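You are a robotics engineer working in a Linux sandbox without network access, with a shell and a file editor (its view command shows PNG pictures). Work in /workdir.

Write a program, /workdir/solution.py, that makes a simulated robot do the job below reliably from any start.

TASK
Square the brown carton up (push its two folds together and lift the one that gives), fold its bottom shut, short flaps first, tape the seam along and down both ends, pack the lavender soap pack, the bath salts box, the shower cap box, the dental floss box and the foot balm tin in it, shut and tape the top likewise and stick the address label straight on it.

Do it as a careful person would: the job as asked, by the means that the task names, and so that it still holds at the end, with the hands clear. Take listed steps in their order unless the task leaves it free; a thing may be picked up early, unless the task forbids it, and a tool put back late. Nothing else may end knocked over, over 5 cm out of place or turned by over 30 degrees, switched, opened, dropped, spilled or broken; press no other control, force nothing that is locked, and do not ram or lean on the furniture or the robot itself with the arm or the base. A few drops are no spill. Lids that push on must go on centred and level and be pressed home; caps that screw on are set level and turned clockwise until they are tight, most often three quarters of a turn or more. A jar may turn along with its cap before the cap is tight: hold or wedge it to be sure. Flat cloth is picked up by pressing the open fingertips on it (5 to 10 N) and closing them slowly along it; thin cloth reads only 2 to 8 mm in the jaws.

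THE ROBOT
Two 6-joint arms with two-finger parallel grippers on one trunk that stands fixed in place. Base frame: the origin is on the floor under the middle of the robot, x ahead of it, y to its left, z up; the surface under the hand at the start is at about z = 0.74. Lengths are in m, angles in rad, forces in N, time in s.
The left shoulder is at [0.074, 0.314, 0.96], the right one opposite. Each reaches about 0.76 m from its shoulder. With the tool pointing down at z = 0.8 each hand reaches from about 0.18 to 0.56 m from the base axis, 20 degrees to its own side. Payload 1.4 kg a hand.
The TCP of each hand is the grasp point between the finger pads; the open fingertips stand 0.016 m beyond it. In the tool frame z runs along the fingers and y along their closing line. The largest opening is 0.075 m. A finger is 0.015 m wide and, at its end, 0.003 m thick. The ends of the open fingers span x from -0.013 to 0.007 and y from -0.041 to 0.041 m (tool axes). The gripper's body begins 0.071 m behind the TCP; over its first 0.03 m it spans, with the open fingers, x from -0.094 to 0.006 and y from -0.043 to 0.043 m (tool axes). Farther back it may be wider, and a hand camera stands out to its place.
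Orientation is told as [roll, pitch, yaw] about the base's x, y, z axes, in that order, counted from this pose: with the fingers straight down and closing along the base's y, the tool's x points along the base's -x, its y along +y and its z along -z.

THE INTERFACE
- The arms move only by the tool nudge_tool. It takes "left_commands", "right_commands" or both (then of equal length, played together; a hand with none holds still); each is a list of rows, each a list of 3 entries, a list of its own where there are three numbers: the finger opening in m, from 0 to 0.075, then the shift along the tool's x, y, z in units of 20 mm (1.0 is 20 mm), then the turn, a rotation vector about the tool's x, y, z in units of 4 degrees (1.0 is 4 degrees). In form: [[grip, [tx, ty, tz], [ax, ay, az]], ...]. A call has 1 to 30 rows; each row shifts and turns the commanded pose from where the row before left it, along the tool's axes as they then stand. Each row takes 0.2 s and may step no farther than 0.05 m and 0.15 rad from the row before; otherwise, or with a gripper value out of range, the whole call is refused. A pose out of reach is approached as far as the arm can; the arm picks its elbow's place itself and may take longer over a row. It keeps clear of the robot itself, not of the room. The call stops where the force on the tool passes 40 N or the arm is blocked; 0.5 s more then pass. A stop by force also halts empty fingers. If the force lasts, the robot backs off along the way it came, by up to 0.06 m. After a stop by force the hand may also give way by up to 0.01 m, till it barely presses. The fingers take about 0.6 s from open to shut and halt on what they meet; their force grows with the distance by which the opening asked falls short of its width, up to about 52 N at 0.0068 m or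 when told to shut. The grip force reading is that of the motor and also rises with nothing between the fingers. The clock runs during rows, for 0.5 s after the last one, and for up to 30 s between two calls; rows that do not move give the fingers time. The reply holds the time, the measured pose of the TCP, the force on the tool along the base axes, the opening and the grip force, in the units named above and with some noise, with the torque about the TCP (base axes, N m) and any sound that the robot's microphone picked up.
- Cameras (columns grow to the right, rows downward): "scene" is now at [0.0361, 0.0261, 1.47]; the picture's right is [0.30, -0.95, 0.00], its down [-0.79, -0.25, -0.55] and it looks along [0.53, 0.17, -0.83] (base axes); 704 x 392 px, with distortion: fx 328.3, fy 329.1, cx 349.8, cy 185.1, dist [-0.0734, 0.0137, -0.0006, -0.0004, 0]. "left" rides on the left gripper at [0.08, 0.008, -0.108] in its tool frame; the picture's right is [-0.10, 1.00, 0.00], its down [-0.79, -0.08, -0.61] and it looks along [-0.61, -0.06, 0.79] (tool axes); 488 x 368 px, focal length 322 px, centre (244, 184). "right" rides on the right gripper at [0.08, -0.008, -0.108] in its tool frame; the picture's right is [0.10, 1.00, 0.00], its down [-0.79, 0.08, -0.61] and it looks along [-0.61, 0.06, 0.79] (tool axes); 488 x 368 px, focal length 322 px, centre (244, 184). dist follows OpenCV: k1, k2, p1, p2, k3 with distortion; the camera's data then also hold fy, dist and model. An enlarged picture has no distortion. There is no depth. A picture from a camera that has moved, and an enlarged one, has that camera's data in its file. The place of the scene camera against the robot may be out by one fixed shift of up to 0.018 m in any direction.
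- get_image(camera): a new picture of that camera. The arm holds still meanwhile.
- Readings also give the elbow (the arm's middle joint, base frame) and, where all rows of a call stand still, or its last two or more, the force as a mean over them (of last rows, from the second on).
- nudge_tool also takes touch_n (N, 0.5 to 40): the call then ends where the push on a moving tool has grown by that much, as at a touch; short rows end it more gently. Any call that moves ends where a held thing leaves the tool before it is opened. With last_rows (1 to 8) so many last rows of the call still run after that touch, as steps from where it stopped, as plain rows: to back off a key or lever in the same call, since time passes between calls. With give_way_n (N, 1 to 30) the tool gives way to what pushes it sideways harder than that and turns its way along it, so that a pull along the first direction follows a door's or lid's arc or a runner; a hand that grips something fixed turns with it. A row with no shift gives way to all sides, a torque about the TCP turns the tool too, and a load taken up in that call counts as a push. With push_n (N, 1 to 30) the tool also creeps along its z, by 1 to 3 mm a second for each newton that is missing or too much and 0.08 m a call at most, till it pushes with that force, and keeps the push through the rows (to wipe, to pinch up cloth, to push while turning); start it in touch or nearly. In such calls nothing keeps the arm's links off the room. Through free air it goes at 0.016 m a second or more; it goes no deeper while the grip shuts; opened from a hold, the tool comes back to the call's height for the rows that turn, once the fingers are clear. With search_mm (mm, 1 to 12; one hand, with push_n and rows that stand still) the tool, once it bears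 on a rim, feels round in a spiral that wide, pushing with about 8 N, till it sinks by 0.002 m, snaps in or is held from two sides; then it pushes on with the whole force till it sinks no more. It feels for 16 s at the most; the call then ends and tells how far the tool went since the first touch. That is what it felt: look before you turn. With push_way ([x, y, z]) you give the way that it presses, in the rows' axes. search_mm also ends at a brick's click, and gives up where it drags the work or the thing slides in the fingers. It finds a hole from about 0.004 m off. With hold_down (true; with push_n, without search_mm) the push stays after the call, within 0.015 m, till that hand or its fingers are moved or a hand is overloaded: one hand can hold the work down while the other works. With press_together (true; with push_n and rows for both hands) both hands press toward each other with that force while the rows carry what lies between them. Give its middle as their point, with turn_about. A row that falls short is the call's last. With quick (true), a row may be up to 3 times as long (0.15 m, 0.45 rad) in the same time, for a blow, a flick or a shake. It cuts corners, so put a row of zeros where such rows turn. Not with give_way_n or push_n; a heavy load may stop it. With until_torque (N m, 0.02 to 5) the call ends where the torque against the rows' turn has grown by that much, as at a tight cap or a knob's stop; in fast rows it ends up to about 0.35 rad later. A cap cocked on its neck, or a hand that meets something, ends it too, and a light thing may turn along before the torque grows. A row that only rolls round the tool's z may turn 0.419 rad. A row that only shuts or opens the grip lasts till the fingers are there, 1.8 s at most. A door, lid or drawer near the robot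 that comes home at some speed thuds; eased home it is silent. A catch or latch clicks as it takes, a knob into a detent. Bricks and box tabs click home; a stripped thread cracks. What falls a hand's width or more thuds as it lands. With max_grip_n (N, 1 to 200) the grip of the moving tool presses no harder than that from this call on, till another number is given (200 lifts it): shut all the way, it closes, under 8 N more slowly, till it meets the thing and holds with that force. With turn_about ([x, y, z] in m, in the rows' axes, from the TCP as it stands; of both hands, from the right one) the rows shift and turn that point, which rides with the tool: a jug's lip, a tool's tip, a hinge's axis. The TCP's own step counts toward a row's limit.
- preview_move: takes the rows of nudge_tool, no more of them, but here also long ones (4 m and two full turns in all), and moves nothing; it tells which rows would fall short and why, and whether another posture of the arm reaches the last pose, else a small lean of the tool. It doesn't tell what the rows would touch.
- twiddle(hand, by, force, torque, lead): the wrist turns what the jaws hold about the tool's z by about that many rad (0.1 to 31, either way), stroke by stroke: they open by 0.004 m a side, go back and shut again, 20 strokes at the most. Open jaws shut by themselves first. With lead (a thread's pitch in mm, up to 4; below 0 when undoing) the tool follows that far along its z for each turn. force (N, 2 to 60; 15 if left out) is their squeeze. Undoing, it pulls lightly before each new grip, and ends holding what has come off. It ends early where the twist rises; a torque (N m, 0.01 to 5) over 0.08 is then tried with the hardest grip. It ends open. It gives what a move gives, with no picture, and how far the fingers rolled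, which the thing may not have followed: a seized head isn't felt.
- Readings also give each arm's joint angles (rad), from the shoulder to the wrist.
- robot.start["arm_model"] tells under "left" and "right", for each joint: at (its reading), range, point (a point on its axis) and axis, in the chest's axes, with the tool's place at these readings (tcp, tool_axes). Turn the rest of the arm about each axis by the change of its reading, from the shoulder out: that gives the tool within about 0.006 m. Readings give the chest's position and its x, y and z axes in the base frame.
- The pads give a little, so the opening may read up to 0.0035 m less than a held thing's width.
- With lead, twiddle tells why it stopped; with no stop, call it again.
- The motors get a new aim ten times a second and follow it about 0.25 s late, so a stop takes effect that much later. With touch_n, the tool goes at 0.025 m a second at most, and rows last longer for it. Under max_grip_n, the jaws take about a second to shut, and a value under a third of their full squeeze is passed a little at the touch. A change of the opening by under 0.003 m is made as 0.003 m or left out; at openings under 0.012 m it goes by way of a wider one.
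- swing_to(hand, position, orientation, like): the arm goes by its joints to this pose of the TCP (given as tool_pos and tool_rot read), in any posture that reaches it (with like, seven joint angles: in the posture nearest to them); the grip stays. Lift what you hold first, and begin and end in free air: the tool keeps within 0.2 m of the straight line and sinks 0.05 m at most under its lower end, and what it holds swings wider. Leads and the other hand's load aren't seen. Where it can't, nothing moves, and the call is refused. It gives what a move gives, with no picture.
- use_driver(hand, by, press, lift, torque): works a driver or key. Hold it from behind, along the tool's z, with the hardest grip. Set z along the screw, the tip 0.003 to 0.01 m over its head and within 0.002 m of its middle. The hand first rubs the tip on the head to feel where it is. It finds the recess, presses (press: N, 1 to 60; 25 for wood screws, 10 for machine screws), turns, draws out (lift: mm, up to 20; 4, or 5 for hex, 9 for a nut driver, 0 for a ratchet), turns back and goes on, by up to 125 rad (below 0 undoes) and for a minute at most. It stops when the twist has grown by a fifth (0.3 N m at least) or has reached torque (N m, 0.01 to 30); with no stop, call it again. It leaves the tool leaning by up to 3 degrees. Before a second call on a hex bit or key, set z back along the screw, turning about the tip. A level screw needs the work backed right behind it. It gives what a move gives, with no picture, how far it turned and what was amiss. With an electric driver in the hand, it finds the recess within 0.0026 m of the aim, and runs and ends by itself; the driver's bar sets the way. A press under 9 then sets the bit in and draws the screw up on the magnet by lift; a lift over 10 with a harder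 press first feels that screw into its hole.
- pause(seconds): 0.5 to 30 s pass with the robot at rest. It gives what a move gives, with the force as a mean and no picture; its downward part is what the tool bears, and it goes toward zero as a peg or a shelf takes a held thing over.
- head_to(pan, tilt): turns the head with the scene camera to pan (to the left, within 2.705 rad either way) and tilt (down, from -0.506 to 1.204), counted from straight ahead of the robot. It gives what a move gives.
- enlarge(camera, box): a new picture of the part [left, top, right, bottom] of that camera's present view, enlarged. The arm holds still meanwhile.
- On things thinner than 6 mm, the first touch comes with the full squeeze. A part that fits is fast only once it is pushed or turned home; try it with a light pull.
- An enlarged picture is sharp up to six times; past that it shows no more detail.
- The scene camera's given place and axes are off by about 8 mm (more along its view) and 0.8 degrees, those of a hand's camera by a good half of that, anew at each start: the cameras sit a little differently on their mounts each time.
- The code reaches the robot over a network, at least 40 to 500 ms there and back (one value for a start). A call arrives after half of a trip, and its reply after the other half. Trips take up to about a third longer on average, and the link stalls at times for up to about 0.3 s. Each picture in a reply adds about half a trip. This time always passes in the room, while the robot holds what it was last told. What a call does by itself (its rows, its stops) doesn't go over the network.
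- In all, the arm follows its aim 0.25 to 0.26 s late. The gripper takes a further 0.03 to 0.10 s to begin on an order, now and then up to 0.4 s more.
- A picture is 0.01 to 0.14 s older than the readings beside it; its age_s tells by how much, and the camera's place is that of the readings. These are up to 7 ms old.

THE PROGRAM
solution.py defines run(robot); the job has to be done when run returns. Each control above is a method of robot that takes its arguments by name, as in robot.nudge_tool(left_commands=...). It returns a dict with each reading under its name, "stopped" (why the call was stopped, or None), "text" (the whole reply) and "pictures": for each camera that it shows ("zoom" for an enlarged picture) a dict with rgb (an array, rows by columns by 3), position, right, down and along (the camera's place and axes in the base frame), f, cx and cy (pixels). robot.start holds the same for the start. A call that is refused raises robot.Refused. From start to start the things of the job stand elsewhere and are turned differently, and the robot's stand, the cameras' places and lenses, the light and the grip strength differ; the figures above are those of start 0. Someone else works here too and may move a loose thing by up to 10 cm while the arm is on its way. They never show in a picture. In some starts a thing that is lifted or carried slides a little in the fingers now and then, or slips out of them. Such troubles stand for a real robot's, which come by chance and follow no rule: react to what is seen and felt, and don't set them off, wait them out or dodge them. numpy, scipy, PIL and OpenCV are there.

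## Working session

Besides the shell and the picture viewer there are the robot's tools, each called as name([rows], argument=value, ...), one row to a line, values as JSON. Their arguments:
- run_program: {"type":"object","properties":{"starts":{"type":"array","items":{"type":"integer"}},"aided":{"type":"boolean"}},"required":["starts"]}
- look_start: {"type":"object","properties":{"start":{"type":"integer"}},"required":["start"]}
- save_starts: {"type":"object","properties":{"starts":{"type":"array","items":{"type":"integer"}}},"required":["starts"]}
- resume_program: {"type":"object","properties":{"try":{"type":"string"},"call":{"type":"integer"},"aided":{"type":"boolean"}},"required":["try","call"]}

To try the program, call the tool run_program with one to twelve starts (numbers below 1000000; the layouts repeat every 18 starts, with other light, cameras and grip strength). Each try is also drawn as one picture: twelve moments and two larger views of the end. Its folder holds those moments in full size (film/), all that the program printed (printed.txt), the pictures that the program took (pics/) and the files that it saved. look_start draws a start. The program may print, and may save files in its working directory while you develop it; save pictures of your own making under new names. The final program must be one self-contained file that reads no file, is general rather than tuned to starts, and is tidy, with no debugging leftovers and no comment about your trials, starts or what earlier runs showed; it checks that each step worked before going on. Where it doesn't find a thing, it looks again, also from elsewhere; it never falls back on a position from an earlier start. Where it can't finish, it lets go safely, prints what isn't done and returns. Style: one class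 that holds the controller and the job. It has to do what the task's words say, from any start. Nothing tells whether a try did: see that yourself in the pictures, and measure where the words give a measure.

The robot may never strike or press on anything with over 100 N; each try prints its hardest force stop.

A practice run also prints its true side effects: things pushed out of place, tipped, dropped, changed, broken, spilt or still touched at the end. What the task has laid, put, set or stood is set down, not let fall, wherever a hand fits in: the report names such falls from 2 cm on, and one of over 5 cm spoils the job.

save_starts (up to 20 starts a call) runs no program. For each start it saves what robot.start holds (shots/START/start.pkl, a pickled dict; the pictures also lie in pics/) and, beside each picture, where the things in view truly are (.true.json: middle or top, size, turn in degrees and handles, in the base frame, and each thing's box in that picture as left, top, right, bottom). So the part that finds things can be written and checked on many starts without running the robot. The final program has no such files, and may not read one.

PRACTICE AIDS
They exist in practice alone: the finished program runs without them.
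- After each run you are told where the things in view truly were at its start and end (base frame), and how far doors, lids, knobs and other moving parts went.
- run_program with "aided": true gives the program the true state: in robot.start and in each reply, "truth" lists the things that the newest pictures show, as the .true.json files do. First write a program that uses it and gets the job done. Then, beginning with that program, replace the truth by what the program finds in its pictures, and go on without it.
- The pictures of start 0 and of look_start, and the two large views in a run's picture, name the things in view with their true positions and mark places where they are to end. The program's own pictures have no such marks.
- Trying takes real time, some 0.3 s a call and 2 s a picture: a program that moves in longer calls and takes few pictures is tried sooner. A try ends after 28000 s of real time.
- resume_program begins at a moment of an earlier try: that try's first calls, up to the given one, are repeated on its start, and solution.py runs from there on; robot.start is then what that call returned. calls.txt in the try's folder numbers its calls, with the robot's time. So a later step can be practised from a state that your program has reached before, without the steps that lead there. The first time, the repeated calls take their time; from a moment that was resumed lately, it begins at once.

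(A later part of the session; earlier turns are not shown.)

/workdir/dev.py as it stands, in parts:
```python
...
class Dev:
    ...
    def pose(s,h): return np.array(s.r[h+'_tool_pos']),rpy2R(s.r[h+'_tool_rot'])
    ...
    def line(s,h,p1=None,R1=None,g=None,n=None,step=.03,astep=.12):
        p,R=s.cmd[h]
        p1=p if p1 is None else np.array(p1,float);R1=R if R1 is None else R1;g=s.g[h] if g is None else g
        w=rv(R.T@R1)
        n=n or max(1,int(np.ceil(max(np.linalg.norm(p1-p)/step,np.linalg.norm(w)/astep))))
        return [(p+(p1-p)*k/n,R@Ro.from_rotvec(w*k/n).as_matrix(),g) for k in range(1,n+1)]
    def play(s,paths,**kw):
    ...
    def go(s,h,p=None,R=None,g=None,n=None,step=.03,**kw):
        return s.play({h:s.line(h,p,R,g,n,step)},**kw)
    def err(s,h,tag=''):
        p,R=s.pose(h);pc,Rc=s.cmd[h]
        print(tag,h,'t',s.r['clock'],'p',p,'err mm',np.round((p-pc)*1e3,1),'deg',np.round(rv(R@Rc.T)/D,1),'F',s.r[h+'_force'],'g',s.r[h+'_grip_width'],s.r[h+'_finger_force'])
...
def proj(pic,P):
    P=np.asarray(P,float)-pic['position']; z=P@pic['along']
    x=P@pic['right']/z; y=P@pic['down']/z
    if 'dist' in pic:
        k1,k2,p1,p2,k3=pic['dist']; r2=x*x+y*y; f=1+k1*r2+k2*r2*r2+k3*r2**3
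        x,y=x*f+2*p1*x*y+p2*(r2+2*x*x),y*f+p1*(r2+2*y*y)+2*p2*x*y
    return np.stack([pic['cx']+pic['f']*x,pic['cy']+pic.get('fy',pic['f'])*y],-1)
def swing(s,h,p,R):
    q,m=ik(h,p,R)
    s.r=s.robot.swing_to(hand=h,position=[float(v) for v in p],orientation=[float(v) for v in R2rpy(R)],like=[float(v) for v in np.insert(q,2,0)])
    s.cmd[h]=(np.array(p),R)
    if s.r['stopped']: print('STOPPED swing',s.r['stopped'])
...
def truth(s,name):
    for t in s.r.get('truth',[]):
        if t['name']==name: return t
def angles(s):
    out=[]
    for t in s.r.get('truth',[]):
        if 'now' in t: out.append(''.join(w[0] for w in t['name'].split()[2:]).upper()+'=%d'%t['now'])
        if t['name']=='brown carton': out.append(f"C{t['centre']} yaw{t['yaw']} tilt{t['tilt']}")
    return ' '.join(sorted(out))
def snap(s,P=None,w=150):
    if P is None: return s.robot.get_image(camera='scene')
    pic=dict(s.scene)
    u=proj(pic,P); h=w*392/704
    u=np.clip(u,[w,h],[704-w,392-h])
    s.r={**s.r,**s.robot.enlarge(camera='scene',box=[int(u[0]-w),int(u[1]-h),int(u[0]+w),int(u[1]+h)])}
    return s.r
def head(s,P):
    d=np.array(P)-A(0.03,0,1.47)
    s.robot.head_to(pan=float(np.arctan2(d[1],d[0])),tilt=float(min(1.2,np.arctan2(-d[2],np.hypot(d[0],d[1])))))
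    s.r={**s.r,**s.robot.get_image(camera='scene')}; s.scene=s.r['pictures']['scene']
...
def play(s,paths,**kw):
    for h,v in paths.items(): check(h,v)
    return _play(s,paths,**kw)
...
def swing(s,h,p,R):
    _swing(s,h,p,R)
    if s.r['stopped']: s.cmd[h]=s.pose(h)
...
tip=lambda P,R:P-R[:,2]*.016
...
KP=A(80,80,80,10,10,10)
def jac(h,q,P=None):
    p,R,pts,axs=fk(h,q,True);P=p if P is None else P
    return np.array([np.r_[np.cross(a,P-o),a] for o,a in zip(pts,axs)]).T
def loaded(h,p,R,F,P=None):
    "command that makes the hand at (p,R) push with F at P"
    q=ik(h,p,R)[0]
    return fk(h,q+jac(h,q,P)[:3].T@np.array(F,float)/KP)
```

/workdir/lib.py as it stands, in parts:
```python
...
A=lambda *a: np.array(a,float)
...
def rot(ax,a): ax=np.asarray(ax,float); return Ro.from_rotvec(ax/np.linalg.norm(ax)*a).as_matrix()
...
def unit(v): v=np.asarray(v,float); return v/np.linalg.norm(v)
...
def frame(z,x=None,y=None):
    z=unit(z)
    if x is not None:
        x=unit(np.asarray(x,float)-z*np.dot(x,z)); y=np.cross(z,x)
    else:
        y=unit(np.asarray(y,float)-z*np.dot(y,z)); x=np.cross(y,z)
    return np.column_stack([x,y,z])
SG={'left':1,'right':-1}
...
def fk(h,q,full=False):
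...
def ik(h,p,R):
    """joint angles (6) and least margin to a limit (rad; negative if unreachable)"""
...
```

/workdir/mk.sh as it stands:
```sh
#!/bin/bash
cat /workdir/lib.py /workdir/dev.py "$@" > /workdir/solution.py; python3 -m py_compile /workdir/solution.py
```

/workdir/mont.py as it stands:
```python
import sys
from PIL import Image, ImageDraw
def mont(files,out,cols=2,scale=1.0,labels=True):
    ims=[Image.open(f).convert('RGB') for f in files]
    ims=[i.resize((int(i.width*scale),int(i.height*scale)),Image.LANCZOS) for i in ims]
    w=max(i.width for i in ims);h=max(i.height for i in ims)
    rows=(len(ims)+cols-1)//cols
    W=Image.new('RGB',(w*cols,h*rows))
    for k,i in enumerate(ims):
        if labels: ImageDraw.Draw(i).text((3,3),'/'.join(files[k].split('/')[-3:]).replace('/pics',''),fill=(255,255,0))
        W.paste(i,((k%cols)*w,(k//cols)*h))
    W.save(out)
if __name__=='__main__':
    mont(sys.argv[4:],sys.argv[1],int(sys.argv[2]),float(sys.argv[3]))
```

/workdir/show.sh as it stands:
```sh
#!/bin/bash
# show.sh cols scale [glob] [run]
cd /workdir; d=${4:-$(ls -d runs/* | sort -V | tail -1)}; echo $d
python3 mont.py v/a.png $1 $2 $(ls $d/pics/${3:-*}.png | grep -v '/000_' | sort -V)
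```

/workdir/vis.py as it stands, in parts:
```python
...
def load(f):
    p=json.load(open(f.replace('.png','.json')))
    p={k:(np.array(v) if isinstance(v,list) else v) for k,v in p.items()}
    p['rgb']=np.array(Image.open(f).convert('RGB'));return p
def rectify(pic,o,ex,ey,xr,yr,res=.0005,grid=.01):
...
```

run_program(starts=[7], aided=true)

```text
start 7: the program ran to its end; ended at 28 s after 25 calls; force stops 1, the hardest at 152 N; side effects: none; picture: runs/012_start7/film.png
truly, at the start (base frame, m): brown carton middle [0.426, 0.039, 0.742], turned -92.0 degrees; lavender soap pack middle [0.353, 0.226, 0.754], turned 92.0 degrees; brown carton inside top [0.381, 0.041, 0.818], turned -92.0 degrees; bath salts box middle [0.33, 0.336, 0.759], turned 92.0 degrees; shower cap box middle [0.433, 0.288, 0.751], turned -112.0 degrees; dental floss box middle [0.385, 0.445, 0.75], turned 28.0 degrees; foot balm tin middle [0.248, 0.269, 0.752], turned 164.0 degrees; address label middle [0.635, -0.202, 0.815], turned -69.0 degrees; blue tape gun middle [0.433, -0.408, 0.769], turned -7.0 degrees; brown carton left bottom flap middle [0.342, 0.078, 0.748], turned to 0.0 degrees (shut 90.0, open 0.0); brown carton right bottom flap middle [0.333, -0.142, 0.744], turned to -0.0 degrees (shut 90.0, open 0.0); brown carton left wall middle [0.427, 0.074, 0.748], turned to 2.0 degrees (shut 90.0, open 0.0); brown carton front bottom flap middle [0.337, 0.043, 0.742], turned to 0.0 degrees (shut 90.0, open 0.0); brown carton right wall middle [0.418, -0.146, 0.744], turned to 2.0 degrees (shut 90.0, open 0.0); brown carton back bottom flap middle [0.331, -0.107, 0.751], turned to 0.0 degrees (shut 90.0, open 0.0); brown carton back wall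 middle [0.419, -0.111, 0.751], turned to 178.0 degrees (shut 90.0, open 0.0)
truly, at the end (base frame, m): brown carton middle [0.421, 0.096, 0.742], turned -92.0 degrees; lavender soap pack middle [0.351, 0.245, 0.754], turned 91.0 degrees; brown carton inside top [0.376, 0.098, 0.818], turned -92.0 degrees; bath salts box middle [0.33, 0.336, 0.759], turned 92.0 degrees; shower cap box middle [0.433, 0.288, 0.751], turned -112.0 degrees; dental floss box middle [0.385, 0.445, 0.75], turned 28.0 degrees; foot balm tin middle [0.248, 0.269, 0.752], turned 164.0 degrees; address label middle [0.635, -0.202, 0.815], turned -69.0 degrees; brown carton back wall middle [0.415, -0.054, 0.751], turned to 178.0 degrees (shut 90.0, open 0.0); brown carton back bottom flap middle [0.326, -0.05, 0.751], turned to 0.0 degrees (shut 90.0, open 0.0); brown carton back top flap middle [0.504, -0.057, 0.751], turned to 0.0 degrees (shut 90.0, open 0.0); brown carton front bottom flap middle [0.332, 0.1, 0.742], turned to 0.0 degrees (shut 90.0, open 0.0); brown carton front top flap middle [0.509, 0.093, 0.742], turned to 0.0 degrees (shut 90.0, open 0.0); brown carton left wall middle [0.422, 0.131, 0.748], turned to 2.0 degrees (shut 90.0, open 0.0); brown carton left bottom flap middle [0.337, 0.135, 0.748], turned to -0.0 degrees (shut 90.0, open 0.0); brown carton left top flap middle [0.507, 0.128, 0.748], turned to 0.3 degrees (shut 90.0, open 0.0)
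truly, parts that move: brown carton left bottom flap turns from 90 (shut) to 0 (open) degrees: 0 at the start, 0 to 0 on the way, -0 at the end; brown carton right bottom flap turns from 90 (shut) to 0 (open) degrees: -0 at the start, -0 to -0 on the way, -0 at the end; brown carton left wall turns from 90 (shut) to 0 (open) degrees: 2 at the start, 2 to 2 on the way, 2 at the end; brown carton front bottom flap turns from 90 (shut) to 0 (open) degrees: 0 at the start, 0 to 0 on the way, 0 at the end; brown carton right wall turns from 90 (shut) to 0 (open) degrees: 2 at the start, 2 to 2 on the way, 2 at the end; brown carton back bottom flap turns from 90 (shut) to 0 (open) degrees: 0 at the start, 0 to 0 on the way, 0 at the end; brown carton back wall turns from 90 (shut) to 0 (open) degrees: 178 at the start, 178 to 178 on the way, 178 at the end; brown carton back top flap turns from 90 (shut) to 0 (open) degrees: 0 at the start, 0 to 0 on the way, 0 at the end
the commanded pose is now the measured one
 left t 15.9 p [0.3688 0.2201 0.9312] err mm [0. 0. 0.] deg [0. 0. 0.] F [-1.5, 0.3, 1.3] g 0.0 40.8
 right t 15.9 p [ 0.4174 -0.2217  0.7582] err mm [0. 0. 0.] deg [0. 0. 0.] F [0.0, -0.1, 0.0] g 0.0 41.2
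 left t 17.7 p [0.3686 0.185  0.9339] err mm [-0.9  8.5 -1.1] deg [0.9 0.2 0.5] F [-1.3, 1.9, 2.3] g 0.0 41.2
 right t 17.7 p [ 0.4194 -0.1826  0.7634] err mm [-1.9 -7.5 -1.4] deg [-1.5  0.3 -0.3] F [0.2, -1.3, -0.6] g 0.0 40.5
BBF=0 BTF=0 BW=178 C[0.425, 0.08, 0.742] yaw-91.0 tilt0 FBF=0 LBF=0 LW=2 RBF=0 RW=2 178.0
 left t 19.6 p [0.3655 0.1459 0.9396] err mm [-1.9  3.4 -5. ] deg [ 1.1  0.3 -0. ] F [-3.8, 0.9, 0.4] g 0.0 40.9
 right t 19.6 p [ 0.417  -0.1431  0.773 ] err mm [-5.1 -4.9 -3.8] deg [-0.8  0.6  0.3] F [-1.3, -0.5, -0.2] g 0.0 41.3
BBF=0 BTF=0 BW=178 C[0.421, 0.096, 0.742] yaw-92.0 tilt0 FBF=0 LBF=0 LW=2 RBF=0 RW=2 178.0
 left t 21.5 p [0.3597 0.1186 0.9517] err mm [-3.2  8.2 -6.1] deg [1.2 1.5 0.6] F [-2.7, 1.9, 0.5] g 0.0 40.7
 right t 21.5 p [ 0.4172 -0.1072  0.789 ] err mm [-2.5 -4.1 -3.3] deg [-1.1  0.7 -0.1] F [-0.1, 0.1, -1.2] g 0.0 41.2
BBF=0 BTF=0 BW=178 C[0.421, 0.096, 0.742] yaw-92.0 tilt0 FBF=0 LBF=0 LW=2 RBF=0 RW=2 178.0
 left t 23.4 p [0.3616 0.0829 0.9658] err mm [ 5.5  2.2 -8.4] deg [ 0.5 -0.7  0.2] F [0.8, 1.7, 1.1] g 0.0 40.4
 right t 23.4 p [ 0.4113 -0.076   0.8055] err mm [-2.9 -5.5 -5.4] deg [-0.9  0.8 -0.2] F [0.4, -0.4, -0.7] g 0.0 40.6
BBF=0 BTF=0 BW=178 C[0.421, 0.096, 0.742] yaw-92.0 tilt0 FBF=0 FTF=0 LW=2 RBF=0 RW=2 178.0
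 left t 24.9 p [0.3616 0.0826 0.9658] err mm [ 5.5  1.9 -8.4] deg [ 0.5 -0.7  0.2] F [-0.6, 0.3, -0.2] g 0.0 40.5
 right t 24.9 p [ 0.4119 -0.0733  0.8068] err mm [-2.4 -4.8 -9.1] deg [-0.9  0.7 -0.1] F [0.2, 0.0, -1.7] g 0.0 41.1
BBF=0 BTF=0 BW=178 C[0.421, 0.096, 0.742] yaw-92.0 tilt0 FBF=0 FTF=0 LW=2 RBF=0 RW=2 178.0
 left t 26.3 p [0.3616 0.0825 0.9658] err mm [ 5.5  1.8 -8.4] deg [ 0.5 -0.7  0.2] F [0.3, 0.7, 0.6] g 0.0 40.7
 right t 26.3 p [ 0.4133 -0.0697  0.8142] err mm [ -1.1  -3.2 -11.7] deg [-0.7  0.5  0. ] F [0.8, -0.1, -2.1] g 0.0 40.6
BBF=0 BTF=0 BW=178 C[0.421, 0.096, 0.742] yaw-92.0 tilt0 FBF=0 FTF=0 LW=2 RBF=0 RW=2 178.0
 left t 27.8 p [0.3615 0.0825 0.9658] err mm [ 5.4  1.8 -8.4] deg [ 0.5 -0.7  0.2] F [-0.5, 1.1, 0.1] g 0.0 40.7
 right t 27.8 p [ 0.4129 -0.0685  0.8348] err mm [ -1.6  -4.  -11.1] deg [-0.7  0.5  0. ] F [3.8, 0.5, -3.2] g 0.0 41.0
BBF=0 BTF=0 BW=178 C[0.421, 0.096, 0.742] yaw-92.0 tilt0 FBF=0 FTF=0 LW=2 RBF=0 RW=2 178.0
```

```bash
cd /workdir; head -8 runs/012*/printed.txt; ./show.sh 4 0.6 '*zoom'; python3 - <<'E'
exec(open('/workdir/vis.py').read())
L=pickle.load(open(glob.glob('runs/012*/**/log.pkl',recursive=True)[0],'rb'))
np.set_printoptions(precision=2)
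for r,c in L:
    h='right';q=np.delete(r[h+'_joint angles'],2);qc=ik(h,*c[h])[0]
    tau=-jac(h,q).T@np.r_[r[h+'_force'],r[h+'_moment']]
    print(r['clock'],tau,(qc-q)*KP)
E
```

```text
 right t 3.6 p [ 0.3025 -0.2825  0.7636] err mm [ 2.5 -2.5  3.6] deg [-0.4 -0.5 -0.1] F [-1.1, -0.2, 2.8] g 0.0 40.7
-25 right t 5.6 p [ 0.3034 -0.2822  0.7533] err mm [ 3.4 -2.2 23.3] deg [-0.4 -0.3 -0. ] F [-3.7, -1.2, 25.1] g 0.0 40.8
zero right t 6.4 p [ 0.3034 -0.2823  0.7533] err mm [ 3.4 -2.3 23.3] deg [-0.4 -0.3 -0. ] F [-3.0, -0.8, 25.9] g 0.0 40.9
up right t 7.5 p [ 0.2953 -0.2824  0.7949] err mm [-4.7 -2.4 -5.1] deg [-0.5  0.9  0. ] F [0.4, -1.2, -2.5] g 0.0 40.6
STOPPED swing stopped (left hand): the force on the tool passed its limit at 152 N (the readings are from after the stop); the commanded pose is now the measured one
STOPPED stopped in row 10 (left hand): the arm was blocked (forearm on something outside); the commanded pose is now the measured one
 left t 12.3 p [0.3673 0.2239 0.9338] err mm [0. 0. 0.] deg [0. 0. 0.] F [-1.4, 0.6, 2.4] g 0.0 40.6
 right t 12.3 p [ 0.4184 -0.2515  0.7595] err mm [0. 0. 0.] deg [0. 0. 0.] F [-1.0, 0.1, 0.2] g 0.0 40.6
runs/012_start7
3.6 [ 0.03  0.35 -0.22 -0.44 -0.07  0.01] [ 0.42  0.99  0.32 -0.08 -0.07  0.04]
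5.6 [ 0.23  5.08  1.27 -1.75 -0.15  0.06] [ 0.34  6.45  1.52 -0.92 -0.07  0.04]
6.4 [ 0.16  5.37  1.62 -1.65 -0.08  0.02] [ 0.34  6.29  1.52 -0.94 -0.07  0.04]
7.5 [ 0.25 -0.43 -0.14  0.25 -0.27  0.09] [ 0.34 -1.16 -0.99  0.1  -0.07  0.04]
12.3 [-0.1  -0.14 -0.37 -0.25  0.06  0.01] [-0.01  0.06  0.02  0.01  0.01  0.01]
15.9 [ 0.01 -0.02 -0.02 -0.02  0.01  0.03] [-0.07  0.02 -0.03  0.01 -0.   -0.01]
17.7 [ 0.48 -0.24 -0.14 -0.01 -0.31  0.07] [ 0.6   0.17 -0.49 -0.07 -0.24  0.05]
19.6 [-0.05 -0.38 -0.61 -0.36 -0.12  0.03] [ 0.32 -0.12 -1.06 -0.07 -0.1   0.12]
21.5 [-0.08 -0.45 -0.25  0.   -0.15  0.06] [ 0.27 -0.26 -0.26 -0.12 -0.15  0.04]
23.4 [ 0.24 -0.28 -0.1  -0.   -0.23  0.  ] [ 0.55 -0.56 -0.5  -0.1  -0.1   0.09]
24.9 [ 0.03 -0.61 -0.27  0.04 -0.25  0.08] [ 0.51 -1.34 -0.57  0.02 -0.09  0.1 ]
26.3 [ 0.19 -0.65 -0.13  0.2  -0.35  0.13] [ 0.31 -2.15 -0.15  0.11 -0.08  0.06]
27.8 [ 0.7  -0.74  0.56  0.76 -0.58  0.1 ] [ 0.43 -1.55 -0.7   0.11 -0.07  0.09]
```

View /workdir/v/a.png

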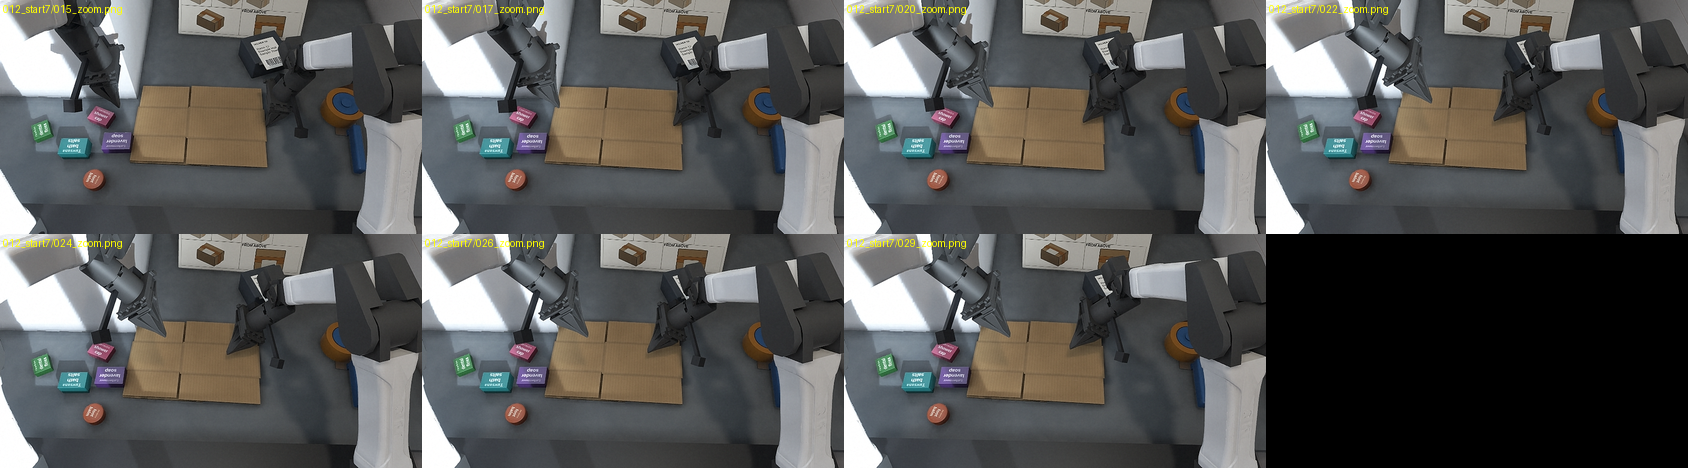

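```bash
cd /workdir
cat >> lib.py <<'E'
def body(h,q,g=0.0):
    "spheres (centre, radius) of one arm: rows 0-9 arm, 10-17 wrist, then hand"
    p,R,o,ax=fk(h,q,True)
    up=unit(np.cross(o[3]-o[2],ax[2])); up=rot(ax[2],B3)@up
    out=ax[4]*SG[h]; dn=unit(o[4]-o[3])
    S=[(o[1]+(o[2]-o[1])*t,.045) for t in (.3,.55,.8,1)]
    e=o[2]+up*.06
    S+=[(e+(o[3]-e)*t,r) for t,r in ((.1,.048),(.3,.043),(.5,.04),(.7,.037),(.85,.037),(1,.042))]
    S+=[(o[4]+out*.062,.042),(o[4]+out*.05-dn*.04,.04),(o[4],.036),(o[4]+out*.03,.036)]
    T=[(-.044,0,-.135,.033),(-.044,0,-.105,.033),(-.075,0,-.092,.02),(.08,0,-.114,.02),(.05,0,-.116,.008),(.02,0,-.116,.008)]
    for sy in (-1,1):
        y=sy*g/2
        T+=[(x,sy*.029,-.072,.015) for x in (-.009,-.032,-.056,-.079)]
        T+=[(x,y+sy*.011,-.054,.013) for x in (-.009,-.032,-.056,-.079)]
        T+=[(-.007,y+sy*.008,-.033,.01),(-.026,y+sy*.008,-.033,.01),(-.045,y+sy*.007,-.033,.009),(-.005,y+sy*.003,-.014,.007),(-.018,y+sy*.003,-.014,.007),(-.031,y+sy*.003,-.016,.007),(-.003,y+sy*.002,0,.005),(-.015,y+sy*.002,0,.005),(-.003,y+sy*.001,.012,.004)]
    T=np.array(T)
    return np.vstack([np.array([c for c,r in S]),p+T[:,:3]@R.T]),np.r_[[r for c,r in S],T[:,3]]
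E
python3 - <<'E'
exec(open('/workdir/vis.py').read())
ims=[]
def draw(pic,qs):
    im=np.ascontiguousarray((255*(pic['rgb']/255.)**.6).astype(np.uint8))
    for h,q,g in qs:
        c,r=body(h,q,g)
        for a,b in zip(c,r):
            u=proj(pic,a);z=(a-pic['position'])@pic['along']
            cv2.circle(im,(int(u[0]),int(u[1])),int(b*pic['f']/z),(255,0,0),1)
    return im
for f in ['009','010']:
    for k,(n,pic,(p,R)) in enumerate(pickle.load(open(glob.glob(f'runs/{f}*/**/hand.pkl',recursive=True)[0],'rb'))):
        if k%2==0 and n!='x0': ims.append(draw(pic,[('right',ik('right',p,R)[0],.075 if n=='x' else 0)])[:388,:700])
d=pickle.load(open('shots/13/start.pkl','rb'))
ims.append(draw(d['pictures']['scene'],[(h,d[h+'_joint angles'],.075) for h in SG])[:388,:700])
Image.fromarray(np.vstack([np.hstack(ims[:2]),np.hstack(ims[2:4])])).save('v/a.png')
E
```

```text
(no output)
```

View /workdir/v/a.png

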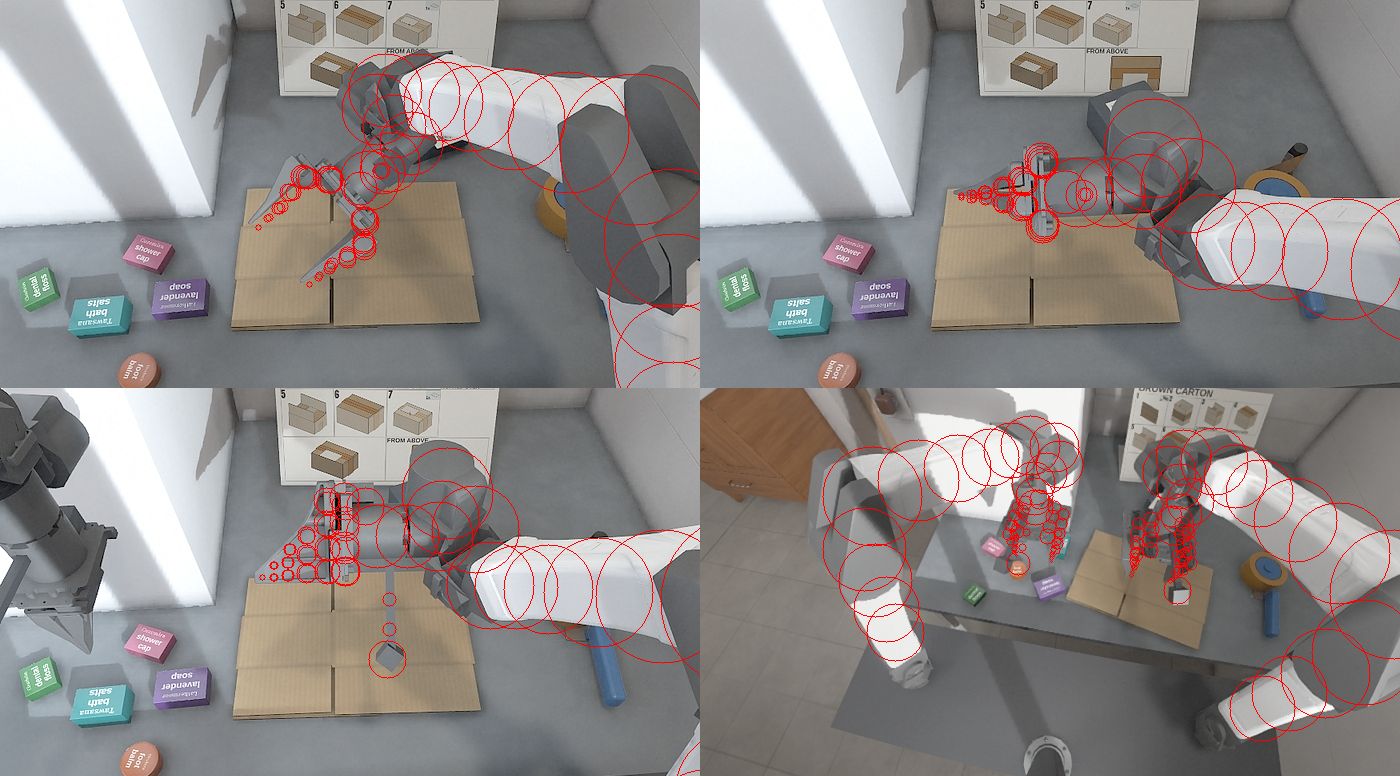

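```bash
cd /workdir; cat > e.py <<'E'
def run(robot):
    s=Dev(robot);h='right'
    C=A(.379,.023,.74);a=-77*D;u=A(np.cos(a),np.sin(a),0);v=np.cross(Z,u)
    s.head(C+u*.03+Z*.05)
    s.g={'left':0,'right':0}
    RL=frame(-Z,x=-v);RR=frame(-Z,x=-v)
    RL=rot(v,-8*D)@RL;RR=rot(v,8*D)@RR
    s.swing('left',tip(C-u*.135+Z*.06,RL),RL)
    s.swing('right',tip(C+u*.285+Z*.06,RR),RR)
    s.play({'left':s.line('left',tip(C-u*.135-Z*.003,RL),step=.01),'right':s.line('right',tip(C+u*.285-Z*.003,RR),step=.01)})
    s.err('left');s.err('right')
    zl=s.pose('left')[0][2]-s.cmd['left'][0][2]-.003;zr=s.pose('right')[0][2]-s.cmd['right'][0][2]-.003
    s.play({'left':s.line('left',tip(C-u*.105+Z*zl,RL),step=.005),'right':s.line('right',tip(C+u*.255+Z*zr,RR),step=.005)})
    s.err('left');s.err('right')
    base={h:s.pose(h) for h in SG}
    for F in (10,18,26,32):
        pa={}
        for h,sg in (('left',1),('right',-1)):
            p,R=base[h]
            pa[h]=s.line(h,*loaded(h,p,R,sg*u*F-Z*1.5,p+R[:,2]*.012),n=6)
        s.play(pa);s.snap(C+u*.05+Z*.05,200);print(F,[(np.round(s.pose(h)[0]-base[h][0],4),s.r[h+'_force']) for h in SG],s.angles(),s.truth('brown carton back wall')['now'])
        if s.r['stopped']:break
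    for dz in (.005,.01,.02):
        p,R=s.cmd['right'];s.go('right',p+Z*dz-u*.002,n=4);s.snap(C+u*.05+Z*.05,200);print(F,[(np.round(s.pose(h)[0]-base[h][0],4),s.r[h+'_force']) for h in SG],s.angles(),s.truth('brown carton back wall')['now'])
E
python3 - <<'E'
s=open('/workdir/dev.py').read()
s=s.replace("""    out=[]
    for t in s.r.get('truth',[]):
        if 'now' in t: out.append(''.join(w[0] for w in t['name'].split()[2:]).upper()+'=%d'%t['now'])""","""    out=[]
    for t in s.r.get('truth',[]):
        if 'now' in t and abs(t['now'])>=.5: out.append(''.join(w[0] for w in t['name'].split()[2:]).upper()+'=%g'%t['now'])""")
open('/workdir/dev.py','w').write(s)
E
./mk.sh e.py
```

```text
(no output)
```

run_program(starts=[3], aided=true)

```text
start 3: the program ran to its end; ended at 21 s after 20 calls; force stops 0; side effects: pc carton left is still touched; pc carton right is still touched; picture: runs/013_start3/film.png
truly, at the start (base frame, m): brown carton middle [0.379, 0.023, 0.742], turned -77.0 degrees; lavender soap pack middle [0.339, 0.287, 0.754], turned -87.0 degrees; brown carton inside top [0.336, 0.013, 0.818], turned -77.0 degrees; bath salts box middle [0.438, 0.247, 0.759], turned -167.0 degrees; shower cap box middle [0.44, 0.381, 0.751], turned 96.0 degrees; dental floss box middle [0.333, 0.392, 0.75], turned -95.0 degrees; foot balm tin middle [0.546, 0.271, 0.752], turned 167.0 degrees; address label middle [0.731, -0.111, 0.815], turned -102.0 degrees; brown carton front bottom flap middle [0.292, 0.003, 0.742], turned to 0.0 degrees (shut 90.0, open 0.0); brown carton left bottom flap middle [0.288, 0.038, 0.748], turned to 0.0 degrees (shut 90.0, open 0.0); brown carton back bottom flap middle [0.325, -0.143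, 0.751], turned to 0.0 degrees (shut 90.0, open 0.0); brown carton left wall middle [0.371, 0.057, 0.748], turned to 2.0 degrees (shut 90.0, open 0.0); brown carton back wall middle [0.412, -0.124, 0.751], turned to 178.0 degrees (shut 90.0, open 0.0); brown carton left top flap middle [0.454, 0.076, 0.748], turned to 0.0 degrees (shut 90.0, open 0.0); brown carton front top flap middle [0.466, 0.042, 0.742], turned to 0.0 degrees (shut 90.0, open 0.0); brown carton back top flap middle [0.499, -0.104, 0.751], turned to 0.0 degrees (shut 90.0, open 0.0)
truly, at the end (base frame, m): brown carton middle [0.378, 0.024, 0.749], turned -78.0 degrees; lavender soap pack middle [0.339, 0.287, 0.754], turned -87.0 degrees; brown carton inside top [0.333, 0.019, 0.825], turned -78.0 degrees; bath salts box middle [0.438, 0.247, 0.759], turned -167.0 degrees; shower cap box middle [0.44, 0.381, 0.751], turned 96.0 degrees; dental floss box middle [0.333, 0.392, 0.75], turned -95.0 degrees; foot balm tin middle [0.546, 0.271, 0.752], turned 167.0 degrees; address label middle [0.731, -0.111, 0.815], turned -102.0 degrees; brown carton left wall middle [0.371, 0.058, 0.753], turned to 2.0 degrees (shut 90.0, open 0.0); brown carton right wall middle [0.416, -0.157, 0.763], turned to 2.0 degrees (shut 90.0, open 0.0); brown carton back wall middle [0.409, -0.122, 0.767], turned to 178.0 degrees (shut 90.0, open 0.0); brown carton left bottom flap middle [0.288, 0.041, 0.753], turned to 0.0 degrees (shut 90.0, open 0.0); brown carton left top flap middle [0.454, 0.076, 0.753], turned to 0.0 degrees (shut 90.0, open 0.0); brown carton right bottom flap middle [0.333, -0.174, 0.763], turned to -0.0 degrees (shut 90.0, open 0.0); brown carton back bottom flap middle [0.322, -0.141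, 0.767], turned to 0.0 degrees (shut 90.0, open 0.0); brown carton front bottom flap middle [0.291, 0.005, 0.749], turned to -0.0 degrees (shut 90.0, open 0.0)
truly, parts that move: brown carton front bottom flap turns from 90 (shut) to 0 (open) degrees: 0 at the start, 0 to 0 on the way, -0 at the end; brown carton left bottom flap turns from 90 (shut) to 0 (open) degrees: 0 at the start, 0 to 0 on the way, 0 at the end; brown carton back bottom flap turns from 90 (shut) to 0 (open) degrees: 0 at the start, 0 to 0 on the way, 0 at the end; brown carton left wall turns from 90 (shut) to 0 (open) degrees: 2 at the start, 2 to 2 on the way, 2 at the end; brown carton back wall turns from 90 (shut) to 0 (open) degrees: 178 at the start, 178 to 178 on the way, 178 at the end; brown carton left top flap turns from 90 (shut) to 0 (open) degrees: 0 at the start, 0 to 0 on the way, 0 at the end; brown carton front top flap turns from 90 (shut) to 0 (open) degrees: 0 at the start, 0 to 0 on the way, 0 at the end; brown carton back top flap turns from 90 (shut) to 0 (open) degrees: 0 at the start, 0 to 0 on the way, 0 at the end
 left t 5.8 p [0.3518 0.157  0.7576] err mm [3.7 0.3 4.8] deg [ 0.2 -0.6 -0.3] F [-0.3, -0.4, 2.0] g 0.0 33.1
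 right t 5.8 p [ 0.4475 -0.2595  0.7594] err mm [ 3.9 -2.6  6.6] deg [-0.5 -0.7 -0.4] F [0.3, -0.1, 2.9] g 0.0 32.8
 left t 7.8 p [0.3547 0.1312 0.7596] err mm [-0.2  3.7  2. ] deg [ 0.1 -0.3 -0.1] F [-3.1, 2.3, 0.9] g 0.0 32.7
 right t 7.8 p [ 0.4358 -0.233   0.7556] err mm [-1.1 -5.4 -3.8] deg [-0.8  0.7  0.2] F [2.7, -0.8, -1.2] g 0.0 32.3
10 [(array([ 0.0008, -0.0027,  0.001 ]), [-3.0, 9.7, -0.6]), (array([-0.0014,  0.0029, -0.0005]), [-0.3, -9.4, 0.7])] BW=178 C[0.379, 0.022, 0.742] yaw-77.0 tilt0 LW=2 178.0
18 [(array([ 0.0019, -0.0046,  0.0016]), [-1.1, 14.0, -0.6]), (array([-0.0016,  0.0058, -0.0005]), [0.4, -17.3, 0.7])] BW=178 C[0.379, 0.023, 0.742] yaw-77.0 tilt0 LW=2 178.0
26 [(array([ 0.0038, -0.0067,  0.0017]), [-5.1, 23.4, 0.5]), (array([-0.0021,  0.0085, -0.0004]), [0.1, -23.9, 1.6])] BW=178 C[0.38, 0.023, 0.742] yaw-78.0 tilt0 LW=2 178.0
STOPPED stopped in row 6 (right hand): the arm was blocked (hand on something outside); the commanded pose is now the measured one
32 [(array([-0.0072,  0.009 ,  0.001 ]), [-1.0, 0.1, 0.7]), (array([ 0.001 , -0.0069, -0.0005]), [1.3, -3.3, 1.6])] BW=178 C[0.38, 0.022, 0.742] yaw-78.0 tilt0 LW=2 178.0
32 [(array([0.0001, 0.0008, 0.0015]), [-0.9, 1.4, 1.0]), (array([-0.0008,  0.0016,  0.001 ]), [1.6, -2.1, -2.9])] BW=178 C[0.379, 0.024, 0.742] yaw-78.0 tilt0 LW=2 178.0
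32 [(array([0.0001, 0.0009, 0.0014]), [0.6, 2.1, 1.5]), (array([-0.0033,  0.0012,  0.004 ]), [1.9, -1.8, -1.8])] BW=178 C[0.379, 0.024, 0.743] yaw-78.0 tilt0 LW=2 178.0
32 [(array([0.    , 0.0009, 0.0014]), [-0.7, 2.5, 0.3]), (array([-0.0048,  0.0021,  0.025 ]), [-0.2, -1.3, -3.4])] BW=178 C[0.378, 0.024, 0.749] yaw-78.0 tilt4 LW=2 178.0
```

```bash
cd /workdir; ./show.sh 4 0.6 '*zoom'
```

```text
runs/013_start3
```

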